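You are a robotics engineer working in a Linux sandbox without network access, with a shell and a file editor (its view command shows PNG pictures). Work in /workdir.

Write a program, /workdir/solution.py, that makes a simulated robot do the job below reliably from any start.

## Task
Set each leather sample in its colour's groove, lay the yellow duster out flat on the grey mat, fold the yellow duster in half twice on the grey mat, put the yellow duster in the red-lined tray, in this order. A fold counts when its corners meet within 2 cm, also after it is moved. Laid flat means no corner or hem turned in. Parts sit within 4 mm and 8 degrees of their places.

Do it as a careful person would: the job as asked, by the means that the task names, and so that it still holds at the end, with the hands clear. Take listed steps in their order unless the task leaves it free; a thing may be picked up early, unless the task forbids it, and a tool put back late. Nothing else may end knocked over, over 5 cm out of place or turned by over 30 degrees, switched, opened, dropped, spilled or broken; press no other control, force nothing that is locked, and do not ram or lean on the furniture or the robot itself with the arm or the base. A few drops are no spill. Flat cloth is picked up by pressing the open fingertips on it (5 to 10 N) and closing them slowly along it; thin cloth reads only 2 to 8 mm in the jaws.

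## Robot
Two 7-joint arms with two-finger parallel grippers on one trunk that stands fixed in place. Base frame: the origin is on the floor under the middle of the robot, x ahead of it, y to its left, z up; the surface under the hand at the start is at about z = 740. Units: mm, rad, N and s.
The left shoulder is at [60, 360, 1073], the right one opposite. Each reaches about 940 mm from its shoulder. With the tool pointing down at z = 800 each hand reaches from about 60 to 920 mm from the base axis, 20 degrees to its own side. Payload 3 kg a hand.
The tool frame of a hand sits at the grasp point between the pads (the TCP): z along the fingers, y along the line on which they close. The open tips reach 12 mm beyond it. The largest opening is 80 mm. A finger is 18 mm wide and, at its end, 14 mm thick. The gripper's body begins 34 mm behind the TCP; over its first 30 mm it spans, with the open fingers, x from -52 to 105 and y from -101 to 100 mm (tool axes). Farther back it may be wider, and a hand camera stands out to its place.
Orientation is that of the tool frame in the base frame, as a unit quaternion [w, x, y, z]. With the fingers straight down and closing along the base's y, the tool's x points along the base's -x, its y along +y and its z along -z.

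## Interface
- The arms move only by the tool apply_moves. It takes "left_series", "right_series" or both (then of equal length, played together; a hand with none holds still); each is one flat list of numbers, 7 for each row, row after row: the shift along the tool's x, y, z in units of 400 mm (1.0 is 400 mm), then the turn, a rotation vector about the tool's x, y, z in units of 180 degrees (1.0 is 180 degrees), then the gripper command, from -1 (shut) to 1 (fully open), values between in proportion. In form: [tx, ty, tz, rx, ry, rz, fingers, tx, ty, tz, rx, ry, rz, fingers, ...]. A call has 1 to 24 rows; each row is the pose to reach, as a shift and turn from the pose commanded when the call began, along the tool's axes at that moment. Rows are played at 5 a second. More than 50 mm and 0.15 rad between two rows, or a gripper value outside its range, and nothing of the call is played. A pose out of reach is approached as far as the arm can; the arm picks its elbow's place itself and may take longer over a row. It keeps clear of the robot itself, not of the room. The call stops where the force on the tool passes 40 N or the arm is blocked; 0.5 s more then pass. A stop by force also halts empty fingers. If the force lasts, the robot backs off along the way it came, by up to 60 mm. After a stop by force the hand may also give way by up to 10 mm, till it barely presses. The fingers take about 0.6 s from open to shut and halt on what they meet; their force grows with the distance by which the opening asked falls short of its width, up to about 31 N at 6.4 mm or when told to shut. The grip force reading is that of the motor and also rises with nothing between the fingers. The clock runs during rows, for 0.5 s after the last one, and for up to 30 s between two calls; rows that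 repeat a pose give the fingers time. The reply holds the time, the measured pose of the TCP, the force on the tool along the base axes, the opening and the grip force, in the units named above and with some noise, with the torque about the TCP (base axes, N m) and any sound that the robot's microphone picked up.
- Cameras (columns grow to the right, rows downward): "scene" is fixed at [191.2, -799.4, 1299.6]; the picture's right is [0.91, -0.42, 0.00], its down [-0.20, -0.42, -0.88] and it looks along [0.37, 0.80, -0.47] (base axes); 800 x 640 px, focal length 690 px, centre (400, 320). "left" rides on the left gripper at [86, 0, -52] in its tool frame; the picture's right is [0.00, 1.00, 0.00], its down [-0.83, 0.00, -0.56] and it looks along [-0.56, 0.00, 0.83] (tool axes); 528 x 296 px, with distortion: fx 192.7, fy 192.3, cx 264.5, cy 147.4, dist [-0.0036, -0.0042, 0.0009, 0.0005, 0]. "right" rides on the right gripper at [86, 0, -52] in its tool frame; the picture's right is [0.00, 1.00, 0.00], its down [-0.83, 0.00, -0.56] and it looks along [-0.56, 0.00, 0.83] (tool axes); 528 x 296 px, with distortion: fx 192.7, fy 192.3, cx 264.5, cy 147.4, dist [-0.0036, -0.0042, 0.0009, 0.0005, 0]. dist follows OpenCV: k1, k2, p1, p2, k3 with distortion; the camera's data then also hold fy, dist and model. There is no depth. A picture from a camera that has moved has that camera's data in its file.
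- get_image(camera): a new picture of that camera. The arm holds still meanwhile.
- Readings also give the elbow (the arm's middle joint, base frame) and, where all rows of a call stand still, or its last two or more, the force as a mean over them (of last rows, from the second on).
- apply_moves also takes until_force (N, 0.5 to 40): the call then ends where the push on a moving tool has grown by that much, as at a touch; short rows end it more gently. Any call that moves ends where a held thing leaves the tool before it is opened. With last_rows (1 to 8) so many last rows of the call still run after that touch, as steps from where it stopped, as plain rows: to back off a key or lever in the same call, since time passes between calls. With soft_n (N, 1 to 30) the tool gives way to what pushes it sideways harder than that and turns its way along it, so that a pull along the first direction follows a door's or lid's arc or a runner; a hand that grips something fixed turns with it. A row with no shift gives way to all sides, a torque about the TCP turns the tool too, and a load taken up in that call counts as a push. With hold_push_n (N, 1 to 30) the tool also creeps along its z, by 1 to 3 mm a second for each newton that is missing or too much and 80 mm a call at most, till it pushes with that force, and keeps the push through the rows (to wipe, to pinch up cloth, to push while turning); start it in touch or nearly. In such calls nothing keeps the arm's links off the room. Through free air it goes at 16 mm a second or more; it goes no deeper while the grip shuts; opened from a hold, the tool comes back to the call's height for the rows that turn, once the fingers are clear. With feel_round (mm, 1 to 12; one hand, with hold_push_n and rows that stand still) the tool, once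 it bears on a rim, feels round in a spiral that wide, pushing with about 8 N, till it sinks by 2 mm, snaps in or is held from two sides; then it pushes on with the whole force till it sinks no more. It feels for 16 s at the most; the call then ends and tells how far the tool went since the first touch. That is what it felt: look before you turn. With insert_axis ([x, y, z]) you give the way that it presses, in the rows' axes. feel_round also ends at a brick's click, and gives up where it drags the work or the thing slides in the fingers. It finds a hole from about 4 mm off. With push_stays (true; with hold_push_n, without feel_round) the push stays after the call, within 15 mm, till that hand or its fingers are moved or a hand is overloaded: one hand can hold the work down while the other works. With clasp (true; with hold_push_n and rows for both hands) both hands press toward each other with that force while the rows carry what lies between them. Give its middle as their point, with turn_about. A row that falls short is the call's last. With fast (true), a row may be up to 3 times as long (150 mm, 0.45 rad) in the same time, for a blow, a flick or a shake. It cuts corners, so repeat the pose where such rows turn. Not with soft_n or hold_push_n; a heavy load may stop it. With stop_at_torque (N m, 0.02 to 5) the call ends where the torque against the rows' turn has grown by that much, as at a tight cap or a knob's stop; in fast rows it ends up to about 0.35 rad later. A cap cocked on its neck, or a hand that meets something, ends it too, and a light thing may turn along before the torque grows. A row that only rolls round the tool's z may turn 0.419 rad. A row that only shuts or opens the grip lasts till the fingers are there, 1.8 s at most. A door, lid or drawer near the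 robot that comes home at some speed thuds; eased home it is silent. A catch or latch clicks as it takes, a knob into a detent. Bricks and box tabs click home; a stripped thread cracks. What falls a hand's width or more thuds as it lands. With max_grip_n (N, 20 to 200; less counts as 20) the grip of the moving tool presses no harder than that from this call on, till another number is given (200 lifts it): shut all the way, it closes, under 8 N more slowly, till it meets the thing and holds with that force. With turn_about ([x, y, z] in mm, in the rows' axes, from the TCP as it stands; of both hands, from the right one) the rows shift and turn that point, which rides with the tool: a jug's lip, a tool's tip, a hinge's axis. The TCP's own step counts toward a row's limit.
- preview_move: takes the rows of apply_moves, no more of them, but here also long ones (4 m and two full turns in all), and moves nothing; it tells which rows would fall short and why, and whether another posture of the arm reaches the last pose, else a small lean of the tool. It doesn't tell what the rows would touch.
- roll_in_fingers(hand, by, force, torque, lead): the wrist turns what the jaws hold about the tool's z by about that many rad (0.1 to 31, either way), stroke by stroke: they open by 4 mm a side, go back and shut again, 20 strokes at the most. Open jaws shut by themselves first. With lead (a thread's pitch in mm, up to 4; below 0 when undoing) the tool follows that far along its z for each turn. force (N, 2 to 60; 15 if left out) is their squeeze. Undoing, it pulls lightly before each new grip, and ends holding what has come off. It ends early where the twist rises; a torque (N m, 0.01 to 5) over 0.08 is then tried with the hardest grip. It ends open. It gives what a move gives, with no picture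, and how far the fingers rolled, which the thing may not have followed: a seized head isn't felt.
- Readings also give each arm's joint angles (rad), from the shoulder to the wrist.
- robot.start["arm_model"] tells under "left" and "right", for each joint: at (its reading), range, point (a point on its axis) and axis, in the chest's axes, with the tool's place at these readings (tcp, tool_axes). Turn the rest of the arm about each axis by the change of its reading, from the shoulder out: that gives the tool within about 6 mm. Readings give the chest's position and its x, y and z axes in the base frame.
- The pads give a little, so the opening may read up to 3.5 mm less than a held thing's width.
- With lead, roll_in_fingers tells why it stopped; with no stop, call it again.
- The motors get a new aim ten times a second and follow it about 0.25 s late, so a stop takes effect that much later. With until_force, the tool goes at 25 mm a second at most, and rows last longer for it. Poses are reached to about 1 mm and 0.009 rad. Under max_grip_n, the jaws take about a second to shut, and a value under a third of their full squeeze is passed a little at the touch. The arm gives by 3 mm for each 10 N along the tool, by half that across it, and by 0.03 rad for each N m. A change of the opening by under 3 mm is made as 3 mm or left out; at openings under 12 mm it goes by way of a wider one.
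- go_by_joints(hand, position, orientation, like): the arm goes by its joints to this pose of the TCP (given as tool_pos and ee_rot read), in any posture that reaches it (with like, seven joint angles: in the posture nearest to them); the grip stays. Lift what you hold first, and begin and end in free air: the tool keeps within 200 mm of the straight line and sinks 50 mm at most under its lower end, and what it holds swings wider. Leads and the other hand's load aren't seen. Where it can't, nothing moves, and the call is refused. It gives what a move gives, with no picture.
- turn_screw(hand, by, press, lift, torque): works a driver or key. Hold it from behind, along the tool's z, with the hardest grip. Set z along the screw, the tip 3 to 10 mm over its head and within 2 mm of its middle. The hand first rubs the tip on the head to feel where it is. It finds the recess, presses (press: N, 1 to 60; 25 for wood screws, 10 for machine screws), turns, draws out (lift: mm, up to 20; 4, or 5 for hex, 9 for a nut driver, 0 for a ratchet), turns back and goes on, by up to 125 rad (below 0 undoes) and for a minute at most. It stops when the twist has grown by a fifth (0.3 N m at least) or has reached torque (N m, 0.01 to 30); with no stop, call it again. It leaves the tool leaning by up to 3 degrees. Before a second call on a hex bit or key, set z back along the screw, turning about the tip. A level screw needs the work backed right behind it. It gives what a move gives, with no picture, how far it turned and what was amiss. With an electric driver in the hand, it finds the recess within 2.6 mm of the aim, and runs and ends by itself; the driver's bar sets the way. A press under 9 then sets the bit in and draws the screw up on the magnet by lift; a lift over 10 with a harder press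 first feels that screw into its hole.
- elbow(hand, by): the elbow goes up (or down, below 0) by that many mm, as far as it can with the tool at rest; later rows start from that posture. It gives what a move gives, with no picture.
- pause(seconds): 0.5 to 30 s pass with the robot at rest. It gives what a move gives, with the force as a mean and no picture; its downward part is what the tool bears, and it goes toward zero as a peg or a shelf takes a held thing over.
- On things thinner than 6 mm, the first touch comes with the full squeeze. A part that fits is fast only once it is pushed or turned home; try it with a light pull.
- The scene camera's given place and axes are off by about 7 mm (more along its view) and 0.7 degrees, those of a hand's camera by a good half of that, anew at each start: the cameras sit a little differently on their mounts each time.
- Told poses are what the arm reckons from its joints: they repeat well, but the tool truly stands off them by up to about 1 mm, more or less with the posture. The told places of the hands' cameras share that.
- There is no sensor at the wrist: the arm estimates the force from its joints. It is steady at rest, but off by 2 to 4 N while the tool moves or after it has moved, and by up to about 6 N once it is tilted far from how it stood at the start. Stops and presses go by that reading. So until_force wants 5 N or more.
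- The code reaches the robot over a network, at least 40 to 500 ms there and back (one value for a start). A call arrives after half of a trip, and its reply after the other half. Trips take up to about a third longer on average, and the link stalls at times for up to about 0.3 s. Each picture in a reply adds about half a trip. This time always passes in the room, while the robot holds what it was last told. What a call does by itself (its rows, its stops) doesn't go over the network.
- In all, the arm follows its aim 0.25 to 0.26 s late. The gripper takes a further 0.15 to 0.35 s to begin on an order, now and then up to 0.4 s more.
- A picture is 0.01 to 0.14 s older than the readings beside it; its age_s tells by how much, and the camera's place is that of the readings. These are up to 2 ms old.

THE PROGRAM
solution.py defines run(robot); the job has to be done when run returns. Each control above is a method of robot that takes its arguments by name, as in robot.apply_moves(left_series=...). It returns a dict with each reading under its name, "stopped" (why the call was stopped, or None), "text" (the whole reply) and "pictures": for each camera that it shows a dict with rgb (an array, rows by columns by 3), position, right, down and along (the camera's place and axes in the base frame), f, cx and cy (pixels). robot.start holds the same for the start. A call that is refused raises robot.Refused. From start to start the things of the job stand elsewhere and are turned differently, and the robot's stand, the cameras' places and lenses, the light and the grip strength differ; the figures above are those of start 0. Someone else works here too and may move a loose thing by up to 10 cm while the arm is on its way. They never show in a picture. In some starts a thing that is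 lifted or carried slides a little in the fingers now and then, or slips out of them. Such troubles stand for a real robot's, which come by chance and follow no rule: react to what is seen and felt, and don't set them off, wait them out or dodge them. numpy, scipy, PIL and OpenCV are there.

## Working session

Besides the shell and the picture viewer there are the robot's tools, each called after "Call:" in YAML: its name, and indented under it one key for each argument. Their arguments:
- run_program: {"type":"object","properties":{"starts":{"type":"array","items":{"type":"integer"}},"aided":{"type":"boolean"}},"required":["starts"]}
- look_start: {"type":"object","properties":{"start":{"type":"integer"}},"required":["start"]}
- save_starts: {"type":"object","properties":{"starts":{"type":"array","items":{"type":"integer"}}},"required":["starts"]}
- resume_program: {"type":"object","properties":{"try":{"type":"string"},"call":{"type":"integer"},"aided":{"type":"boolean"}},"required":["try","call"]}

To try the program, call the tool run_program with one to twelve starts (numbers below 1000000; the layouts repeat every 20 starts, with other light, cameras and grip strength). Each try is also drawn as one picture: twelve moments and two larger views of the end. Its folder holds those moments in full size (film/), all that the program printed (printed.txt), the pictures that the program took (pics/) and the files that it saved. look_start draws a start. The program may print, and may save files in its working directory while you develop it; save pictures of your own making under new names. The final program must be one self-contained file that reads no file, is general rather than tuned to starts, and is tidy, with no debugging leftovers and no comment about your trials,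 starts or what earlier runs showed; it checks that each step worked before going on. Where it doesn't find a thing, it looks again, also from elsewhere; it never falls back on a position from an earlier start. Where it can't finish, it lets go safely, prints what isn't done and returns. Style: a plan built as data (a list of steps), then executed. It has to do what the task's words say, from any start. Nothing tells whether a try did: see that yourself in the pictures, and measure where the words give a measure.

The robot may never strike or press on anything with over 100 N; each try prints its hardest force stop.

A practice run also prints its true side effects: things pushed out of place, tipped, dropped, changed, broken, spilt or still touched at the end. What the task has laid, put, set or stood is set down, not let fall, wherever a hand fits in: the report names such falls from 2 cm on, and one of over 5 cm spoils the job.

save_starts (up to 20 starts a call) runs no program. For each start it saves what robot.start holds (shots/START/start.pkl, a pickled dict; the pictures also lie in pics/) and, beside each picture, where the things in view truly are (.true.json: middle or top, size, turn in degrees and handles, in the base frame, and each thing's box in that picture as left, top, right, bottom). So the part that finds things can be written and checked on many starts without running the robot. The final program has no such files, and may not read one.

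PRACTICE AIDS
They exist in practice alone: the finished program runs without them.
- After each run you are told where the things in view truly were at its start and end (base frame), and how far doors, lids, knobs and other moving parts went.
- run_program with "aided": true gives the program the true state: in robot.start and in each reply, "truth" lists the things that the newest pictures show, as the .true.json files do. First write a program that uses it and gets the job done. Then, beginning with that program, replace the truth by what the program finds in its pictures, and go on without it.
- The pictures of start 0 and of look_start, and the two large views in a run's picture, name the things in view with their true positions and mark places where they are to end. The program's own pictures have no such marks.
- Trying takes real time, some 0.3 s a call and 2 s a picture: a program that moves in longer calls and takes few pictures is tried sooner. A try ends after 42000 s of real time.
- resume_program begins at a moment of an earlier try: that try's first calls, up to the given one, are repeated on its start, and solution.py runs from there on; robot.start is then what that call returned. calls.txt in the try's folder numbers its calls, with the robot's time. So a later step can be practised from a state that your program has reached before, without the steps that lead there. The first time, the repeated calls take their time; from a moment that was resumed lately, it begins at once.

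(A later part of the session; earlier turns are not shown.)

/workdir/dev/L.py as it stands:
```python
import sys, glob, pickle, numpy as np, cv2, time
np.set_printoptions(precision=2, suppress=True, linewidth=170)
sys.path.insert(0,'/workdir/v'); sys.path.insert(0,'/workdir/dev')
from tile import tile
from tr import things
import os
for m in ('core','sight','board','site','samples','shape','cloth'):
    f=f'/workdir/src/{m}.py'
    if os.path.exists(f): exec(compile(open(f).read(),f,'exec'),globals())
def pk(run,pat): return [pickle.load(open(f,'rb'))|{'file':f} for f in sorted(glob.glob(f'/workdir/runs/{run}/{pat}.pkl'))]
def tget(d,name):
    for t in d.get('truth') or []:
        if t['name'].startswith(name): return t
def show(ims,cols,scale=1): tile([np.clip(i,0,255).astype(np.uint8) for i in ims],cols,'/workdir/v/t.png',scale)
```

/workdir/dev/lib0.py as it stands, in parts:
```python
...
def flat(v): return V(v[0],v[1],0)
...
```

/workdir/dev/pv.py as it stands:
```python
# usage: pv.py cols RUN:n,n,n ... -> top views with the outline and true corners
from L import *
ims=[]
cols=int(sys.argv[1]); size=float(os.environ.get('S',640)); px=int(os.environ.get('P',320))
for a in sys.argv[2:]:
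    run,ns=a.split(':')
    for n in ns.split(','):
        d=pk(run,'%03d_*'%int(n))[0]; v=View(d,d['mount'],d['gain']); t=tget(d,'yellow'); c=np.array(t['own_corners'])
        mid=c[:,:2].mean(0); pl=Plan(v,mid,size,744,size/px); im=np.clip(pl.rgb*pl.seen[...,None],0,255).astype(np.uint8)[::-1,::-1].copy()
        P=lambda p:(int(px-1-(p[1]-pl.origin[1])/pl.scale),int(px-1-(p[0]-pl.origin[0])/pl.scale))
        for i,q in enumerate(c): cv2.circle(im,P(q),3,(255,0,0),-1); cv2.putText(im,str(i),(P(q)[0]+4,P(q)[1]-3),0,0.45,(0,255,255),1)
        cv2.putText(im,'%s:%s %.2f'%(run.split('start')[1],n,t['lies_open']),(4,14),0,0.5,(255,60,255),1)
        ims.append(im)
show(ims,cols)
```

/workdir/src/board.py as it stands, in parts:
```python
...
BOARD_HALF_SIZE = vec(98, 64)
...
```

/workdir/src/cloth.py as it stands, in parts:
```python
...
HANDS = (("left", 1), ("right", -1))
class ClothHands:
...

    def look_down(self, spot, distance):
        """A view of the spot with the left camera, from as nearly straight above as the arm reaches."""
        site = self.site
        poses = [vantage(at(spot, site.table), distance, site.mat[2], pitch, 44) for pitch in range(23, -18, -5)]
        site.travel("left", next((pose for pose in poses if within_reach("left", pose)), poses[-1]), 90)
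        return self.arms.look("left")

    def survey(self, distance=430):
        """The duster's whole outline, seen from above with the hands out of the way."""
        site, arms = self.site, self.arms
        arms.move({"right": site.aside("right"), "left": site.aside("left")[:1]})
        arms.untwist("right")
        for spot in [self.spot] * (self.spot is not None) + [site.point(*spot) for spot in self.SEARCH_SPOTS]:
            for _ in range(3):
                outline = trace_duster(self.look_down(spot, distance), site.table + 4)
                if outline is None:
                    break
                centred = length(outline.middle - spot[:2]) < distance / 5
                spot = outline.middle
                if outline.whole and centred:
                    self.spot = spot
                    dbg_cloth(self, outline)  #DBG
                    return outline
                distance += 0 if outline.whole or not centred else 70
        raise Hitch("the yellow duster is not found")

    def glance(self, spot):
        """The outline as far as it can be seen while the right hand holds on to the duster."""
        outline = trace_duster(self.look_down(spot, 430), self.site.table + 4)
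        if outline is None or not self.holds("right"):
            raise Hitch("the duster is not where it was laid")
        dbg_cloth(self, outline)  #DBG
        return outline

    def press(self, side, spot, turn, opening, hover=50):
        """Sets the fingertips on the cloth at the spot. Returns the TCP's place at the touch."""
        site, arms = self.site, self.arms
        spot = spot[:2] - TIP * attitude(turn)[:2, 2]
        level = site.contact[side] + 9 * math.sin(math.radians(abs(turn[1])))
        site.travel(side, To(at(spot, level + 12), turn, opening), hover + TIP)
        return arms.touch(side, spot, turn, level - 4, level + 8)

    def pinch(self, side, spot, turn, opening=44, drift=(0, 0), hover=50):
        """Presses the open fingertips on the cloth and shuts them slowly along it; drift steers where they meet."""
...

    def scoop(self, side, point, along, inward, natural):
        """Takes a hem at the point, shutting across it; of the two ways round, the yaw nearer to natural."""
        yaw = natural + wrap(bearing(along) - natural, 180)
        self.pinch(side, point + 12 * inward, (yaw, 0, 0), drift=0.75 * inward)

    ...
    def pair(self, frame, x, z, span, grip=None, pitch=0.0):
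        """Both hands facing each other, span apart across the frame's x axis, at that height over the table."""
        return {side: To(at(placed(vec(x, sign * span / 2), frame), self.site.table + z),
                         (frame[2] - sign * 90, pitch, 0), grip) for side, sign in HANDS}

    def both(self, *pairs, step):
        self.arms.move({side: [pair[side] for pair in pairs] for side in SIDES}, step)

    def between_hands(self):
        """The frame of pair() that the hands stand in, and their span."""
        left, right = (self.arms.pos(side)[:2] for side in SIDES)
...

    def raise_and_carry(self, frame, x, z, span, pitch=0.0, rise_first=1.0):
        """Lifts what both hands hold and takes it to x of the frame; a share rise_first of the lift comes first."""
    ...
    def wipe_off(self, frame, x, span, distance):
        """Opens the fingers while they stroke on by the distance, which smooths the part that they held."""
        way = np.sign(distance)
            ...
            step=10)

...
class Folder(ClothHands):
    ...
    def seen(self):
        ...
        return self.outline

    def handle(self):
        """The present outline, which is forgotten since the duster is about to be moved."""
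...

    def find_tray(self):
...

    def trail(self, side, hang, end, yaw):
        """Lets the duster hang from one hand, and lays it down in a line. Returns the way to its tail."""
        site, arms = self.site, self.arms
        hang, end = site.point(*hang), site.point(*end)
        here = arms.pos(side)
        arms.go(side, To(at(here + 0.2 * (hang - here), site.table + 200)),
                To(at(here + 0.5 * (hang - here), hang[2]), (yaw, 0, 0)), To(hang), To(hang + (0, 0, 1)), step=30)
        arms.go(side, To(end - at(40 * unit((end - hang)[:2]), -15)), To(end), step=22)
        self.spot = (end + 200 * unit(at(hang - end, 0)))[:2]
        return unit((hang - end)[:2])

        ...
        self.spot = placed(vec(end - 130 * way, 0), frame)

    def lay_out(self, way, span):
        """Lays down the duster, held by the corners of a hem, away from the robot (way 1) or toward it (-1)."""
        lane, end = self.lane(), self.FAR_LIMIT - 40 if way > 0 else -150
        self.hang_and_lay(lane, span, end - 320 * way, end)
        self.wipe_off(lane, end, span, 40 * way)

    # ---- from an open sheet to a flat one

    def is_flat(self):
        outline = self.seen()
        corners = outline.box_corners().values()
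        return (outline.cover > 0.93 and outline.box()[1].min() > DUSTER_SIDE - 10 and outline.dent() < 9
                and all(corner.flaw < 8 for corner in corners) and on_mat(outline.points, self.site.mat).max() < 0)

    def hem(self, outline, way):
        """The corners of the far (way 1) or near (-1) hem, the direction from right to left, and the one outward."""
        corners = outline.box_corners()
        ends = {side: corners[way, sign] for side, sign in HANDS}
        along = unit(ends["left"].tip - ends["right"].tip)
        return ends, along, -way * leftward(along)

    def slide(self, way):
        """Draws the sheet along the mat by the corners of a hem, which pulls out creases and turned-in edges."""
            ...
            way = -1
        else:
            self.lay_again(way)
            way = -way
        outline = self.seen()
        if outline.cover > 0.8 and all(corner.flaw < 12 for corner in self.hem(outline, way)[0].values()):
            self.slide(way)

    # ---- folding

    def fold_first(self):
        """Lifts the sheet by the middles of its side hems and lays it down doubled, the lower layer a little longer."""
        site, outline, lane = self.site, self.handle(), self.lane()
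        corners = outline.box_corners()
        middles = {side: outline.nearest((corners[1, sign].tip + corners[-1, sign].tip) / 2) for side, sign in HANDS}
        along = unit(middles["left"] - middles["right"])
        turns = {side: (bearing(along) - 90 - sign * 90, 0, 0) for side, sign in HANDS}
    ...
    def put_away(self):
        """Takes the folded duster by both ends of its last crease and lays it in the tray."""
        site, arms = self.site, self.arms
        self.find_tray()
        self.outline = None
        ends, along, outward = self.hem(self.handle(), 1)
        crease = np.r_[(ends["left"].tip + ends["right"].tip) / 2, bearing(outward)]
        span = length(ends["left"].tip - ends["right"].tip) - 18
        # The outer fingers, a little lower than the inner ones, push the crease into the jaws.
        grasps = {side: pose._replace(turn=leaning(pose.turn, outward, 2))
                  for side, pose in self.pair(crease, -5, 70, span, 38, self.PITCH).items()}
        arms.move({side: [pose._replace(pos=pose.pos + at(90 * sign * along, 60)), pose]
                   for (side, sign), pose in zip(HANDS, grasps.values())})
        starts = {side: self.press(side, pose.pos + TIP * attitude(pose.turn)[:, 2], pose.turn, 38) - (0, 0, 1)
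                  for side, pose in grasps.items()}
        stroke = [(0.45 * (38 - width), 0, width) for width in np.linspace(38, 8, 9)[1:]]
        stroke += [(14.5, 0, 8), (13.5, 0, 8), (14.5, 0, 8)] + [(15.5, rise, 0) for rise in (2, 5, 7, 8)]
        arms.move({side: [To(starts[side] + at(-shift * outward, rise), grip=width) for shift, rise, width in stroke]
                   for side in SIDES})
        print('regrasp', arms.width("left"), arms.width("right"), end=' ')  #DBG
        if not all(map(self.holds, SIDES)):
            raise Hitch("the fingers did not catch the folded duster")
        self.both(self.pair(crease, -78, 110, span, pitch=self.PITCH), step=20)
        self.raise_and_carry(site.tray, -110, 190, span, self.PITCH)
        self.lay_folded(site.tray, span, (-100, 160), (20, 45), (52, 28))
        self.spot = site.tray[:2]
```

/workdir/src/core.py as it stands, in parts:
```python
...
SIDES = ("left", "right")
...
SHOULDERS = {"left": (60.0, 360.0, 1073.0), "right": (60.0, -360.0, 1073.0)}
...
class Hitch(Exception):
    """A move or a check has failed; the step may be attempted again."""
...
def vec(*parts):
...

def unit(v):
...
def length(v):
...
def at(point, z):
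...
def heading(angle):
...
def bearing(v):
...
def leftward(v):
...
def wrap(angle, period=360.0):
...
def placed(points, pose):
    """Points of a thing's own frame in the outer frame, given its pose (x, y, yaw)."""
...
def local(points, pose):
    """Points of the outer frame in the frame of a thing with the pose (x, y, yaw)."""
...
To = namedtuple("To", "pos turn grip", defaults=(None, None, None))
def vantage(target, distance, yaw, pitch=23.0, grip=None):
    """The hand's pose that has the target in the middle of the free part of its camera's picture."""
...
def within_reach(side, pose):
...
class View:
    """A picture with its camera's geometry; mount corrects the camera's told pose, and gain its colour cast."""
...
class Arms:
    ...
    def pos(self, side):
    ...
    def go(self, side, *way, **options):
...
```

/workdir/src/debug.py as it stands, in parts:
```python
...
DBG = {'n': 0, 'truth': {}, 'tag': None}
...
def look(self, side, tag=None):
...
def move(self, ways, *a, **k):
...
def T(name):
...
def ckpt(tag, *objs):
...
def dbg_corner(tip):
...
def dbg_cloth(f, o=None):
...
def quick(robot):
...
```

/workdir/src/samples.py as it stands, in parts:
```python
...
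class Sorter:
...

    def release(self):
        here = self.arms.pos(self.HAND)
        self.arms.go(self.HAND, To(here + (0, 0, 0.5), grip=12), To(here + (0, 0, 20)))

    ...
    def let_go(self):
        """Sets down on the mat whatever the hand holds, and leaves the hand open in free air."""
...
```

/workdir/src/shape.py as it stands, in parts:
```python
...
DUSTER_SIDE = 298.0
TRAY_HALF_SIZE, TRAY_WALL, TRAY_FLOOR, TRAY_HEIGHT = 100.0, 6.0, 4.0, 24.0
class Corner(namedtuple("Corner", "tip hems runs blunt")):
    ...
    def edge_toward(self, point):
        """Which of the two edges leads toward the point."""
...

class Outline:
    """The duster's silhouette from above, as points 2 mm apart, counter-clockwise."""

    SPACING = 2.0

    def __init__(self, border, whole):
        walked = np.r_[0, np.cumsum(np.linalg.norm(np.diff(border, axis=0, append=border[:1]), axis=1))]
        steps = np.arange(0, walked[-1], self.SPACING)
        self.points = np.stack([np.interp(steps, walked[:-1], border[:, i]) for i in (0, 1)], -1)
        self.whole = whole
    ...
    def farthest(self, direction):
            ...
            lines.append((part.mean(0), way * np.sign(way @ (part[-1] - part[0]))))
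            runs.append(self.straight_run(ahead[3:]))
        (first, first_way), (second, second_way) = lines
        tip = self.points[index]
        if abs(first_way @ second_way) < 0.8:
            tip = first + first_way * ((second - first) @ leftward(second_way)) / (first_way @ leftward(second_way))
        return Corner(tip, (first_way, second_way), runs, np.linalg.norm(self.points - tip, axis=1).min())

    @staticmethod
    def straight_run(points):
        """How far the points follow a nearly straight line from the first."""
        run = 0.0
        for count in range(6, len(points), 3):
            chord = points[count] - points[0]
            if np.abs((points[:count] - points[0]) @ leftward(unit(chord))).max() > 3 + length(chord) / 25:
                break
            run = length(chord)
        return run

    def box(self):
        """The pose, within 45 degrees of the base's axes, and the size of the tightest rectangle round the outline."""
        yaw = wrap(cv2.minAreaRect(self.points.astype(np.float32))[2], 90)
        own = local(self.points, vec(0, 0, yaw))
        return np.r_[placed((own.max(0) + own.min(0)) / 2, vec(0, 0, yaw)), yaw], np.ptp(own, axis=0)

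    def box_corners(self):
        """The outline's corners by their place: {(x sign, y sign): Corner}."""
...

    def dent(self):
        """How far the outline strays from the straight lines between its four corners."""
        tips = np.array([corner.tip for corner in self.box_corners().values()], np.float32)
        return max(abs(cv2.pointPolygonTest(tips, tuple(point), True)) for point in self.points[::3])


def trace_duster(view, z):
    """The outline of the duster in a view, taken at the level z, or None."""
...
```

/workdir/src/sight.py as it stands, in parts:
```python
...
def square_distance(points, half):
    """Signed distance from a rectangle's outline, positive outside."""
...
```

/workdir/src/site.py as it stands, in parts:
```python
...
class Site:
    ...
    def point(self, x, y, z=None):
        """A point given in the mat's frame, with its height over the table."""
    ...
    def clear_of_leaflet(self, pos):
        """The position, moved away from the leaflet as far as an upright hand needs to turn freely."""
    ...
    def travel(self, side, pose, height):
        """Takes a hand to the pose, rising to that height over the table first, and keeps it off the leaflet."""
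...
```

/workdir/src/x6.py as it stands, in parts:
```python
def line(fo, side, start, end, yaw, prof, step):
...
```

Call:
run_program:
  starts: [0,13,6,8]
  aided: true

```text
start 0: the program ran to its end; ended at 120 s after 49 calls; force stops 0; side effects: duster is still touched; picture: runs/043_start0/film.png
truly, at the start (base frame, mm): grooved sample board middle [410.0, -253.0, 746.0], turned -92.0 degrees; tan leather sample middle [680.0, -247.0, 745.0], turned -104.0 degrees; black leather sample middle [544.0, -278.0, 745.0], turned -98.0 degrees; red leather sample middle [678.0, -319.0, 745.0], turned 60.0 degrees; teal leather sample middle [543.0, -163.0, 745.0], turned -90.0 degrees; brown studded leather sample middle [561.0, -335.0, 745.0], turned -89.0 degrees; silver glitter leather sample middle [559.0, -234.0, 745.0], turned -80.0 degrees; pink glitter leather sample middle [698.0, -171.0, 746.0], turned 162.0 degrees; yellow duster middle [708.0, 388.0, 757.0], its own corners [[816.0, 420.0, 741.0], [794.0, 338.0, 748.0], [585.0, 387.0, 741.0], [716.0, 471.0, 742.0]], 27% lying open; grey mat top [517.0, 60.0, 742.0], turned 90.0 degrees; cloth tray top [435.0, 366.0, 744.0], turned -92.0 degrees; sample leaflet middle [863.0, -224.0, 873.0], turned -92.0 degrees; red-lined tray middle [435.0, 366.0, 752.0], turned -92.0 degrees; blue-lined tray middle [682.0, -505.0, 750.0], turned -90.0 degrees; folded teal t-shirt middle [473.0, -502.0, 771.0], turned -89.0 degrees
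truly, at the end (base frame, mm): grooved sample board middle [410.0, -253.0, 746.0], turned -92.0 degrees; tan leather sample middle [680.0, -247.0, 745.0], turned -104.0 degrees; black leather sample middle [544.0, -278.0, 745.0], turned -98.0 degrees; red leather sample middle [678.0, -319.0, 745.0], turned 60.0 degrees; teal leather sample middle [543.0, -163.0, 745.0], turned -90.0 degrees; brown studded leather sample middle [561.0, -335.0, 745.0], turned -89.0 degrees; silver glitter leather sample middle [559.0, -234.0, 745.0], turned -80.0 degrees; pink glitter leather sample middle [698.0, -171.0, 746.0], turned 162.0 degrees; yellow duster middle [565.0, 2.0, 750.0], its own corners [[651.0, -153.0, 755.0], [518.0, -1.0, 743.0], [494.0, 178.0, 743.0], [554.0, 30.0, 742.0]], 44% lying open; grey mat top [517.0, 60.0, 742.0], turned 90.0 degrees; cloth tray top [435.0, 366.0, 744.0], turned -92.0 degrees; sample leaflet middle [863.0, -224.0, 873.0], turned -92.0 degrees; blue-lined tray middle [682.0, -505.0, 750.0], turned -90.0 degrees; folded teal t-shirt middle [476.0, -498.0, 750.0], turned -91.0 degrees; folded teal t-shirt middle [473.0, -502.0, 771.0], turned -89.0 degrees; red-lined tray middle [435.0, 366.0, 752.0], turned -92.0 degrees
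[1 t10 open 0.27 cov 0.25]
tip #2:40 z-0.2 w3.4 s1 drop [27. 18.  9.  7.] dist [284. 141.  28. 172.]
[2 t37 open 0.40 cov 0.38]
A 93 [160.  63.] 1 #0:5 z1.4 w2.2 [3 t67 open 0.37 cov 0.30]
v1 drop [14. 23. 25. 25.] dist [ 24. 213. 335. 200.]
[4 t84 open 0.43 cov 0.37]
v2 drop [13. 13. 27. 26.] dist [ 23. 204. 349. 165.]
[5 t103 open 0.45 cov 0.39]
v3 drop [13. 21. 25. 25.] dist [ 23. 203. 349. 170.]
[6 t119 open 0.44 cov 0.37]
v0 drop [13. 25. 25. 26.] dist [ 23. 205. 363. 206.]
119.1 254

start 13: the program ran to its end; ended at 116 s after 50 calls; force stops 0; side effects: duster is still touched; picture: runs/043_start13/film.png
truly, at the start (base frame, mm): grooved sample board middle [350.0, -280.0, 748.0], turned 75.0 degrees; tan leather sample middle [614.0, -340.0, 745.0], turned -93.0 degrees; black leather sample middle [512.0, -381.0, 745.0], turned -87.0 degrees; red leather sample middle [638.0, -387.0, 745.0], turned -76.0 degrees; teal leather sample middle [519.0, -248.0, 747.0], turned 5.0 degrees; brown studded leather sample middle [637.0, -441.0, 745.0], turned -74.0 degrees; silver glitter leather sample middle [499.0, -322.0, 745.0], turned -89.0 degrees; pink glitter leather sample middle [606.0, -272.0, 745.0], turned 128.0 degrees; yellow duster middle [657.0, 306.0, 757.0], its own corners [[749.0, 354.0, 741.0], [752.0, 270.0, 741.0], [562.0, 304.0, 742.0], [643.0, 391.0, 741.0]], 26% lying open; grey mat top [467.0, -40.0, 742.0], turned 90.0 degrees; cloth tray top [369.0, 273.0, 744.0], turned -94.0 degrees; sample leaflet middle [813.0, -261.0, 873.0], turned -88.0 degrees; red-lined tray middle [369.0, 273.0, 752.0], turned -94.0 degrees; folded teal t-shirt middle [423.0, -602.0, 771.0], turned -89.0 degrees
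truly, at the end (base frame, mm): grooved sample board middle [350.0, -280.0, 748.0], turned 75.0 degrees; tan leather sample middle [614.0, -340.0, 745.0], turned -93.0 degrees; black leather sample middle [512.0, -381.0, 745.0], turned -87.0 degrees; red leather sample middle [638.0, -387.0, 745.0], turned -76.0 degrees; teal leather sample middle [519.0, -248.0, 747.0], turned 5.0 degrees; brown studded leather sample middle [637.0, -441.0, 745.0], turned -74.0 degrees; silver glitter leather sample middle [499.0, -322.0, 745.0], turned -89.0 degrees; pink glitter leather sample middle [606.0, -272.0, 745.0], turned 128.0 degrees; yellow duster middle [528.0, -80.0, 749.0], its own corners [[607.0, -248.0, 754.0], [450.0, -96.0, 746.0], [503.0, 128.0, 746.0], [536.0, -73.0, 742.0]], 47% lying open; grey mat top [467.0, -40.0, 742.0], turned 90.0 degrees; cloth tray top [369.0, 273.0, 744.0], turned -94.0 degrees; sample leaflet middle [813.0, -261.0, 873.0], turned -88.0 degrees; blue-lined tray middle [632.0, -605.0, 750.0], turned -90.0 degrees; folded teal t-shirt middle [426.0, -598.0, 750.0], turned -91.0 degrees; folded teal t-shirt middle [423.0, -602.0, 771.0], turned -89.0 degrees; red-lined tray middle [369.0, 273.0, 752.0], turned -94.0 degrees
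[1 t8 open 0.26 cov 0.24]
tip #2:49 z0.0 w2.7 s1 drop [27. 20.  9. 28.] dist [326. 242.  22. 187.]
[2 t34 open 0.41 cov 0.39]
A 94 [83. 70.] 1 #0:5 z1.7 w2.0 [3 t62 open 0.39 cov 0.35]
v1 drop [14. 25. 25. 17.] dist [ 19. 196. 363. 225.]
[4 t80 open 0.44 cov 0.40]
v2 drop [14. 24. 21. 18.] dist [ 19. 234. 385. 207.]
[5 t99 open 0.43 cov 0.39]
v3 drop [14. 24. 22. 26.] dist [ 19. 197. 389. 166.]
[6 t115 open 0.47 cov 0.43]
v0 drop [14. 22. 22. 26.] dist [ 19. 222. 386. 188.]
115.3 244

start 6: the program ran to its end; ended at 132 s after 50 calls; force stops 0; side effects: duster is still touched; picture: runs/043_start6/film.png
truly, at the start (base frame, mm): grooved sample board middle [345.0, -317.0, 748.0], turned -80.0 degrees; tan leather sample middle [697.0, -302.0, 745.0], turned 176.0 degrees; black leather sample middle [543.0, -418.0, 745.0], turned -80.0 degrees; red leather sample middle [642.0, -485.0, 745.0], turned -106.0 degrees; teal leather sample middle [505.0, -327.0, 745.0], turned -99.0 degrees; brown studded leather sample middle [439.0, -485.0, 745.0], turned -79.0 degrees; silver glitter leather sample middle [499.0, -376.0, 745.0], turned -85.0 degrees; pink glitter leather sample middle [604.0, -336.0, 745.0], turned -35.0 degrees; yellow duster middle [638.0, 241.0, 757.0], its own corners [[724.0, 275.0, 741.0], [723.0, 190.0, 741.0], [563.0, 280.0, 741.0], [645.0, 333.0, 741.0]], 22% lying open; grey mat top [467.0, -90.0, 742.0], turned 90.0 degrees; cloth tray top [387.0, 206.0, 744.0], turned -91.0 degrees; red-lined tray middle [387.0, 206.0, 752.0], turned -91.0 degrees; sample leaflet middle [816.0, -305.0, 873.0], turned -90.0 degrees
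truly, at the end (base frame, mm): grooved sample board middle [345.0, -317.0, 748.0], turned -80.0 degrees; tan leather sample middle [697.0, -302.0, 745.0], turned 176.0 degrees; black leather sample middle [543.0, -418.0, 745.0], turned -80.0 degrees; red leather sample middle [642.0, -485.0, 745.0], turned -106.0 degrees; teal leather sample middle [505.0, -327.0, 745.0], turned -99.0 degrees; brown studded leather sample middle [439.0, -485.0, 745.0], turned -79.0 degrees; silver glitter leather sample middle [499.0, -376.0, 745.0], turned -85.0 degrees; pink glitter leather sample middle [604.0, -336.0, 745.0], turned -35.0 degrees; yellow duster middle [527.0, -139.0, 751.0], its own corners [[453.0, -89.0, 760.0], [399.0, -3.0, 743.0], [497.0, -80.0, 743.0], [606.0, -299.0, 757.0]], 47% lying open; grey mat top [467.0, -90.0, 742.0], turned 90.0 degrees; cloth tray top [387.0, 206.0, 744.0], turned -91.0 degrees; sample leaflet middle [816.0, -305.0, 873.0], turned -90.0 degrees; blue-lined tray middle [632.0, -655.0, 750.0], turned -90.0 degrees; folded teal t-shirt middle [426.0, -648.0, 750.0], turned -91.0 degrees; folded teal t-shirt middle [423.0, -652.0, 771.0], turned -89.0 degrees; red-lined tray middle [387.0, 206.0, 752.0], turned -91.0 degrees
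[1 t9 open 0.22 cov 0.18]
tip #1:8 z0.4 w3.1 s1 drop [25. 10. 10. 25.] dist [208.  14. 219. 298.]
[2 t39 open 0.48 cov 0.47]
A 94 [139. 185.] 4 #3:0 z1.3 w2.4 [3 t71 open 0.29 cov 0.26]
v1 drop [ -2.  17. -26.  12.] dist [259. 252. 233.  17.]
[4 t91 open 0.40 cov 0.36]
v2 drop [ 4. 15. 26. 11.] dist [257. 247. 249.  17.]
[5 t112 open 0.44 cov 0.41]
v3 drop [10. 25. 25. 11.] dist [256. 296. 256.  18.]
[6 t130 open 0.47 cov 0.43]
v0 drop [ 9. 26. 26. 12.] dist [261. 362. 244.  17.]
130.5 268

start 8: the program ran to its end; ended at 124 s after 50 calls; force stops 0; side effects: duster is still touched; picture: runs/043_start8/film.png
truly, at the start (base frame, mm): grooved sample board middle [512.0, -200.0, 748.0], turned 109.0 degrees; tan leather sample middle [776.0, -293.0, 745.0], turned -94.0 degrees; black leather sample middle [656.0, -348.0, 745.0], turned -92.0 degrees; red leather sample middle [795.0, -345.0, 745.0], turned -91.0 degrees; teal leather sample middle [474.0, -371.0, 745.0], turned -101.0 degrees; brown studded leather sample middle [714.0, -391.0, 745.0], turned 93.0 degrees; silver glitter leather sample middle [668.0, -302.0, 745.0], turned -100.0 degrees; pink glitter leather sample middle [775.0, -244.0, 745.0], turned 105.0 degrees; yellow duster middle [827.0, 297.0, 759.0], its own corners [[906.0, 349.0, 741.0], [915.0, 251.0, 748.0], [754.0, 309.0, 743.0], [841.0, 380.0, 741.0]], 26% lying open; grey mat top [617.0, 10.0, 742.0], turned 90.0 degrees; cloth tray top [532.0, 339.0, 744.0], turned -91.0 degrees; pink tin middle [557.0, -755.0, 755.0], turned -90.0 degrees; red-lined tray middle [532.0, 339.0, 752.0], turned -91.0 degrees; folded teal t-shirt middle [573.0, -552.0, 771.0], turned -89.0 degrees; folded teal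 t-shirt middle [576.0, -548.0, 750.0], turned -91.0 degrees
truly, at the end (base frame, mm): grooved sample board middle [512.0, -200.0, 748.0], turned 109.0 degrees; tan leather sample middle [776.0, -293.0, 745.0], turned -94.0 degrees; black leather sample middle [656.0, -348.0, 745.0], turned -92.0 degrees; red leather sample middle [795.0, -345.0, 745.0], turned -91.0 degrees; teal leather sample middle [474.0, -371.0, 745.0], turned -101.0 degrees; brown studded leather sample middle [714.0, -391.0, 745.0], turned 93.0 degrees; silver glitter leather sample middle [668.0, -302.0, 745.0], turned -100.0 degrees; pink glitter leather sample middle [775.0, -244.0, 745.0], turned 105.0 degrees; yellow duster middle [689.0, -57.0, 751.0], its own corners [[750.0, -204.0, 751.0], [729.0, 37.0, 743.0], [577.0, 84.0, 762.0], [724.0, 29.0, 746.0]], 36% lying open; grey mat top [617.0, 10.0, 742.0], turned 90.0 degrees; cloth tray top [532.0, 339.0, 744.0], turned -91.0 degrees; sample leaflet middle [961.0, -277.0, 873.0], turned -88.0 degrees; blue-lined tray middle [782.0, -555.0, 750.0], turned -90.0 degrees; folded teal t-shirt middle [576.0, -548.0, 750.0], turned -91.0 degrees; folded teal t-shirt middle [573.0, -552.0, 771.0], turned -89.0 degrees; red-lined tray middle [532.0, 339.0, 752.0], turned -91.0 degrees
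[1 t9 open 0.26 cov 0.21]
tip #2:39 z-0.2 w3.0 s1 drop [26. 26. 22. 16.] dist [263. 146.  23. 162.]
[2 t38 open 0.30 cov 0.27]
A 86 [105.  34.] 4 #0:7 z2.4 w2.2 [3 t68 open 0.33 cov 0.27]
v1 drop [17. 25.  2. 25.] dist [ 28. 133. 318. 221.]
[4 t87 open 0.34 cov 0.29]
v2 drop [17. 25.  4. 25.] dist [ 27. 149. 327. 188.]
[5 t106 open 0.34 cov 0.29]
v3 drop [16. 25.  8. 25.] dist [ 27. 156. 334. 164.]
[6 t124 open 0.36 cov 0.31]
v0 drop [17. 25.  6. 22.] dist [ 27. 231. 333. 224.]
123.5 287
```

```bash
cd /workdir/dev; P=300 S=600 python3 pv.py 5 043_start0:2,3,4,5,6 043_start13:2,3,4,5,6 043_start6:2,3,4,5,6 043_start8:2,3,4,5,6
```

```text
(no output)
```

View /workdir/v/t.png

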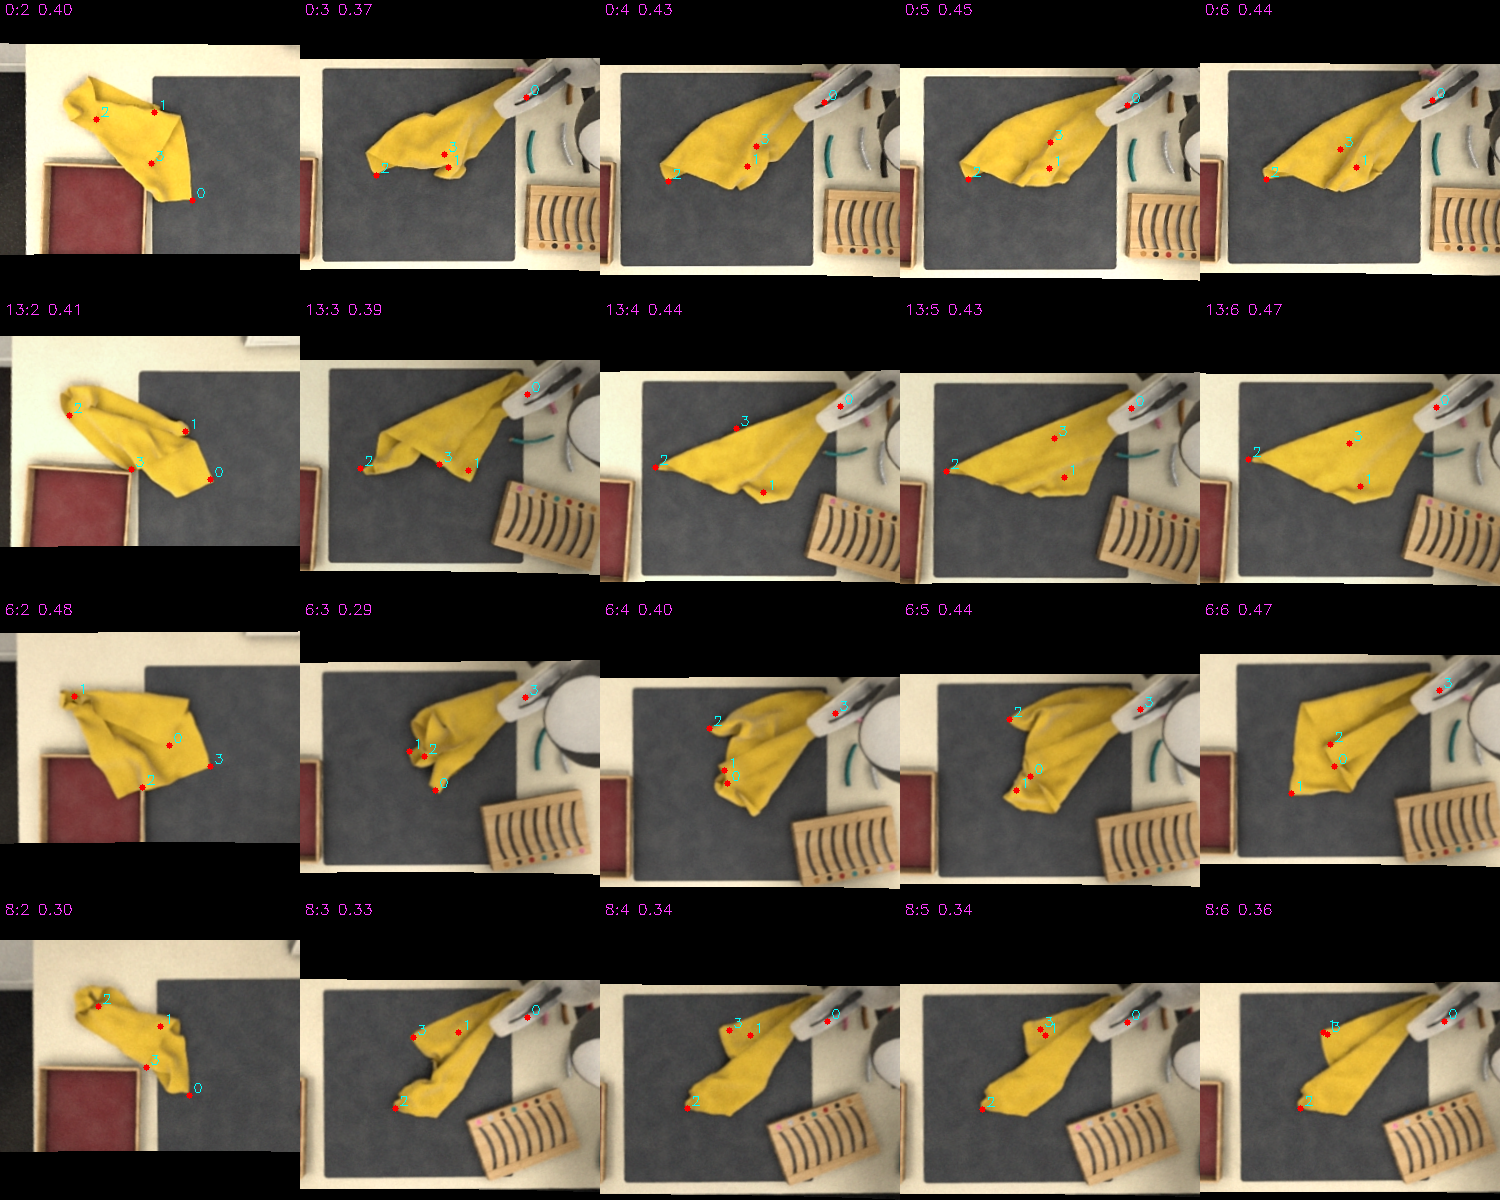

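```bash
cd /workdir/src; cp cloth.py cloth_v1.bak; python3 - <<'E'
s=open('cloth.py').read()
def rep(a,b,new):
    global s
    i=s.index(a); j=s.index(b,i); s=s[:i]+new+s[j:]
rep('    def look_down(','    def survey(','''    def look_down(self, spot, distance, side="left"):
        """A view of the spot from as nearly straight above as the arm reaches."""
        site = self.site
        poses = [vantage(at(spot, site.table), distance, site.mat[2], pitch, 44) for pitch in range(23, -18, -5)]
        site.travel(side, next((pose for pose in poses if within_reach(side, pose)), poses[-1]), 90)
        return self.arms.look(side)

''')
rep('    def glance(','    def press(','''    def glance(self, side, spot):
        """The outline as far as this hand sees it while the other one holds on to the duster."""
        outline = trace_duster(self.look_down(spot, 400, side), self.site.table + 4)
        if outline is None or not any(map(self.holds, SIDES)):
            raise Hitch("the duster is not where it was laid")
        dbg_cloth(self, outline)  #DBG
        return outline

''')
rep('    def trail(','    # ---- from an open sheet','''    def can_take(self, side, point):
        site = self.site
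        return (within_reach(side, To(at(point, site.table + 100), (0, 0, 0)))
                and square_distance(local(point, site.tray), TRAY_HALF_SIZE) > 30
                and square_distance(local(point, site.board), BOARD_HALF_SIZE) > 30)

    def trail(self, heap):
        """Lets the duster hang from one of its tips and lays it down in a line. Returns the way to its tail."""
        site, arms = self.site, self.arms
        tips = [point for point in heap.points if self.can_take("left", point)]
        if not tips:
            raise Hitch("the duster is out of reach")
        tip = max(tips, key=lambda point: length(point - heap.middle))
        inward = unit(heap.middle - tip)
        print('tip', dbg_corner(tip), end=' ')  #DBG
        self.pinch("left", tip + 22 * inward, (wrap(bearing(inward) + 110, 180) - 20, 0, 0), 50, hover=90)
        here, start, end = arms.pos("left"), site.point(-70, -90, 390), site.point(140, 300, 30)
        while not within_reach("left", To(start, (0, 0, 0))):
            start[:2] += 5 * unit((SHOULDERS["left"] - start)[:2])
        arms.go("left", To(at(here + 0.2 * (start - here), site.table + 200)),
                To(at(here + 0.5 * (start - here), start[2]), (-30, 0, 0)), To(start), To(start + (0, 0, 1)),
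                To(at((start + end) / 2, site.table + 230)), To(at(end + 0.08 * (start - end), end[2] + 15)), To(end), step=30)
        self.spot = site.point(60, 130)
        return unit((start - end)[:2])

    def open_up(self):
        """Finds two corners of one hem by letting the duster hang, since its lowest point is always a corner."""
        site, arms, lane = self.site, self.arms, self.lane()
        tailward = self.trail(self.handle())
        rope = self.glance("right", site.point(0, 20))
        first = rope.corner(rope.farthest(tailward), 45)
        print('A', round(first.angle), np.round(first.runs), round(first.blunt), round(length(first.tip - arms.pos("left")[:2])), dbg_corner(first.tip), end=' ')  #DBG
        if length(first.tip - arms.pos("left")[:2]) < 190 or not self.can_take("right", first.tip):
            raise Hitch("no corner has come free")
        self.scoop_corner("right", first, int(np.argmax(first.runs)), site.mat[2] + 70)
        self.hang_and_lay(lane, 385, 130)
        self.release("left")

        sail = self.glance("left", placed(vec(0, 60), lane))
        held = arms.pos("right")[:2]
        second = sail.corner(sail.farthest(-heading(lane[2])), 50)
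        print('D', round(second.angle), np.round(second.runs), round(second.blunt), round(length(second.tip - held)), dbg_corner(second.tip), end=' ')  #DBG
        if length(second.tip - held) < 200:
            raise Hitch("no second corner has come free")
        # Two corners may lie on each other here; with both fingertips on the cloth only the upper one is caught.
        edge = second.edge_toward(held)
        spot = second.tip + 24 * second.hems[edge] + 36 * second.inward(edge)
        self.pinch("left", spot, self.across(second.hems[edge], site.mat[2] - 50), 40)
        self.lay_out()

    def hang_and_lay(self, frame, widest, end):
        """Hangs the duster from both hands, pulls it taut and draws it down on to the mat, to x = end of the frame."""
        start = end - 320
        self.raise_and_carry(frame, start, 295, self.between_hands()[1], rise_first=0.4)
        print('span %.0f' % self.between_hands()[1], end='>')  #DBG
        taut = self.arms.move({side: [pose] for side, pose in self.pair(frame, start, 295, widest).items()}, 4, until_force=6)
        span = self.between_hands()[1] - 4 * taut
        print('%.0f' % span, self.arms.reading['left_ft_force'], [np.linalg.norm(np.array(T('yellow')['own_corners']) - self.arms.pos(s), axis=1).round() for s in SIDES] if 0 else '', end=' ')  #DBG
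        self.both(*(self.pair(frame, x, z, span) for x, z in ((start, 294), (end - 40, 38), (end, 23))), step=22)
        self.spot = placed(vec(end - 130, 0), frame)
        return span

    def lay_out(self):
        """Lays down the duster, held by the corners of a hem."""
        lane, end = self.lane(), self.FAR_LIMIT - 40
        self.wipe_off(lane, end, self.hang_and_lay(lane, 264, end), 40)

''')
rep('    def hem(','    # ---- folding','''    def slide(self):
        """Draws the sheet toward the robot by its near corners, which pulls out creases and turned-in edges."""
        site, hem = self.site, self.handle().hems()["near"]
        distance = min(188 + min(local(corner.tip, site.mat)[0] for corner in hem.ends.values()), 65)
        spots = {side: hem.ends[side].tip - 18 * sign * hem.along - 22 * hem.outward for side, sign in HANDS}
        turns = {side: hem.turn(sign) for side, sign in HANDS}
        self.arms.move({side: [To(at(spots[side], site.table + 70), turns[side], 0)] for side in SIDES})
        starts = {side: self.press(side, spots[side], turns[side], 0) - (0, 0, 0.5) for side in SIDES}
        self.arms.move({side: [To(starts[side] + at(shift * hem.outward + 6 * sign * hem.along, rise))
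                               for shift, rise in ((10, 0), (distance, 0), (distance, 25))] for side, sign in HANDS}, 8)
        print('slide', round(distance), end=' ')  #DBG

    def lay_again(self, hem):
        """Takes the sheet up by the corners of a hem and lays it down afresh."""
        site = self.site
        self.handle()
        self.arms.move({side: [To(site.clear_of_leaflet(at(hem.ends[side].tip, site.table + 90)), hem.turn(sign), 44)]
                        for side, sign in HANDS})
        for side, sign in HANDS:
            corner = hem.ends[side]
            self.scoop_corner(side, corner, corner.edge_toward(corner.tip - sign * hem.along), hem.turn(sign)[0])
        self.lay_out()

    def spread(self):
        """Brings the duster one stage nearer to lying flat."""
        self.folds = 0
        if self.site.tray is None:
            self.find_tray()
        outline = self.seen()
        hems = outline.hems()
        # The far hem is the one that was held last: if that did not make the sheet flat, another one is better.
        flaws = {place: hem.flaw + 5 * (place == "far") for place, hem in hems.items()
                 if all(self.can_take(side, hem.ends[side].tip) for side in SIDES)}
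        place = min(flaws, key=flaws.get, default=None)
        print('flaws', {k: round(v) for k, v in flaws.items()}, end=' ')  #DBG
        if outline.cover < 0.58 or place is None or flaws[place] > 70:
            self.open_up()
        else:
            self.lay_again(hems[place])
        outline = self.seen()
        if outline.cover > 0.8 and all(corner.flaw < 12 for corner in outline.hems()["near"].ends.values()):
            self.slide()

''')
rep('    def scoop(self','    def release(','''    @staticmethod
    def across(along, natural):
        """The turn at which the fingers shut across a direction; of the two ways round, the one nearer to natural."""
        return natural + wrap(bearing(along) - natural, 180), 0, 0

    def scoop_corner(self, side, corner, edge, natural):
        """Takes a corner by one of its edges, with one fingertip beside the cloth."""
        along, inward = corner.hems[edge], corner.inward(edge)
        self.pinch(side, corner.tip + 16 * along + 12 * inward, self.across(along, natural), drift=0.75 * inward)

''')
s=s.replace('''        ends, along, outward = self.hem(self.handle(), 1)
''','''        ends, along, outward = self.handle().hems()["far"]
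''')
open('cloth.py','w').write(s)
s=open('shape.py').read()
s=s.replace('''class Outline:
''','''class Hem(namedtuple("Hem", "ends along outward")):
    """A side of the sheet: the corner for each hand, the way from the right one to the left one, and the way out."""

    @property
    def flaw(self):
        """How much, roughly in mm, it differs from a whole hem that lies flat."""
        left, right = self.ends["left"], self.ends["right"]
        return left.flaw + right.flaw + max(DUSTER_SIDE - 6 - length(left.tip - right.tip), 0) / 1.5

    def turn(self, sign):
        """The turn of the left (sign 1) or right (-1) hand at which it faces the other along the hem."""
        return wrap(bearing(self.along) - 90) - sign * 90, 0, 0


class Outline:
''')
s=s.replace('''    def dent(self):''','''    def hems(self):
        """The outline's sides by their place; at the left and right ones, that side's hand has the far corner."""
        corners, hems = self.box_corners(), {}
        for place, left, right in (("far", (1, 1), (1, -1)), ("near", (-1, 1), (-1, -1)),
                                   ("left", (1, 1), (-1, 1)), ("right", (-1, -1), (1, -1))):
            way = corners[left].tip - corners[right].tip
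            along = way / max(length(way), 1e-6)
            hems[place] = Hem({"left": corners[left], "right": corners[right]}, along,
                              leftward(along) * (-1 if place == "far" else 1))
        return hems

    def dent(self):''')
open('shape.py','w').write(s)
E
cat > x5.py <<'E'
def run(robot):
  try:
    site, fo = quick(robot)
    try:
        for n in range(5):
            try:
                if fo.is_flat(): break
                fo.spread()
            except Hitch as e:
                print('HITCH', e); fo.outline = None; fo.let_go()
        if fo.is_flat(): fo.outline = None; ckpt('flat', site, fo); print('FLAT')
    except Hitch as e: print('HITCH', e); fo.let_go()
  except Exception as e: print(traceback.format_exc()[-400:])
  print(site.arms.reading['time_s'], round(_time.time() - _T0))
E
./build.sh core.py sight.py board.py site.py samples.py shape.py cloth.py debug.py x5.py
cd ../dev; python3 - <<'E'
from L import *
d=pk('040_start4','026_*')[0]; o=trace_duster(View(d,d['mount'],d['gain']),744)
for k,h in o.hems().items(): print(k,h.along,h.outward,round(h.flaw),h.turn(1),h.turn(-1))
E
```

```text
built
far [-0.05  1.  ] [1.   0.05] 24 (-87.05494011548546, 0, 0) (92.94505988451454, 0, 0)
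near [-0.08  1.  ] [-1.   -0.08] 28 (-85.44422785658242, 0, 0) (94.55577214341758, 0, 0)
left [1.   0.07] [-0.07  1.  ] 10 (-176.0322490816525, 0, 0) (3.967750918347491, 0, 0)
right [-1.   -0.08] [ 0.08 -1.  ] 11 (4.459526328431139, 0, 0) (184.45952632843114, 0, 0)
```

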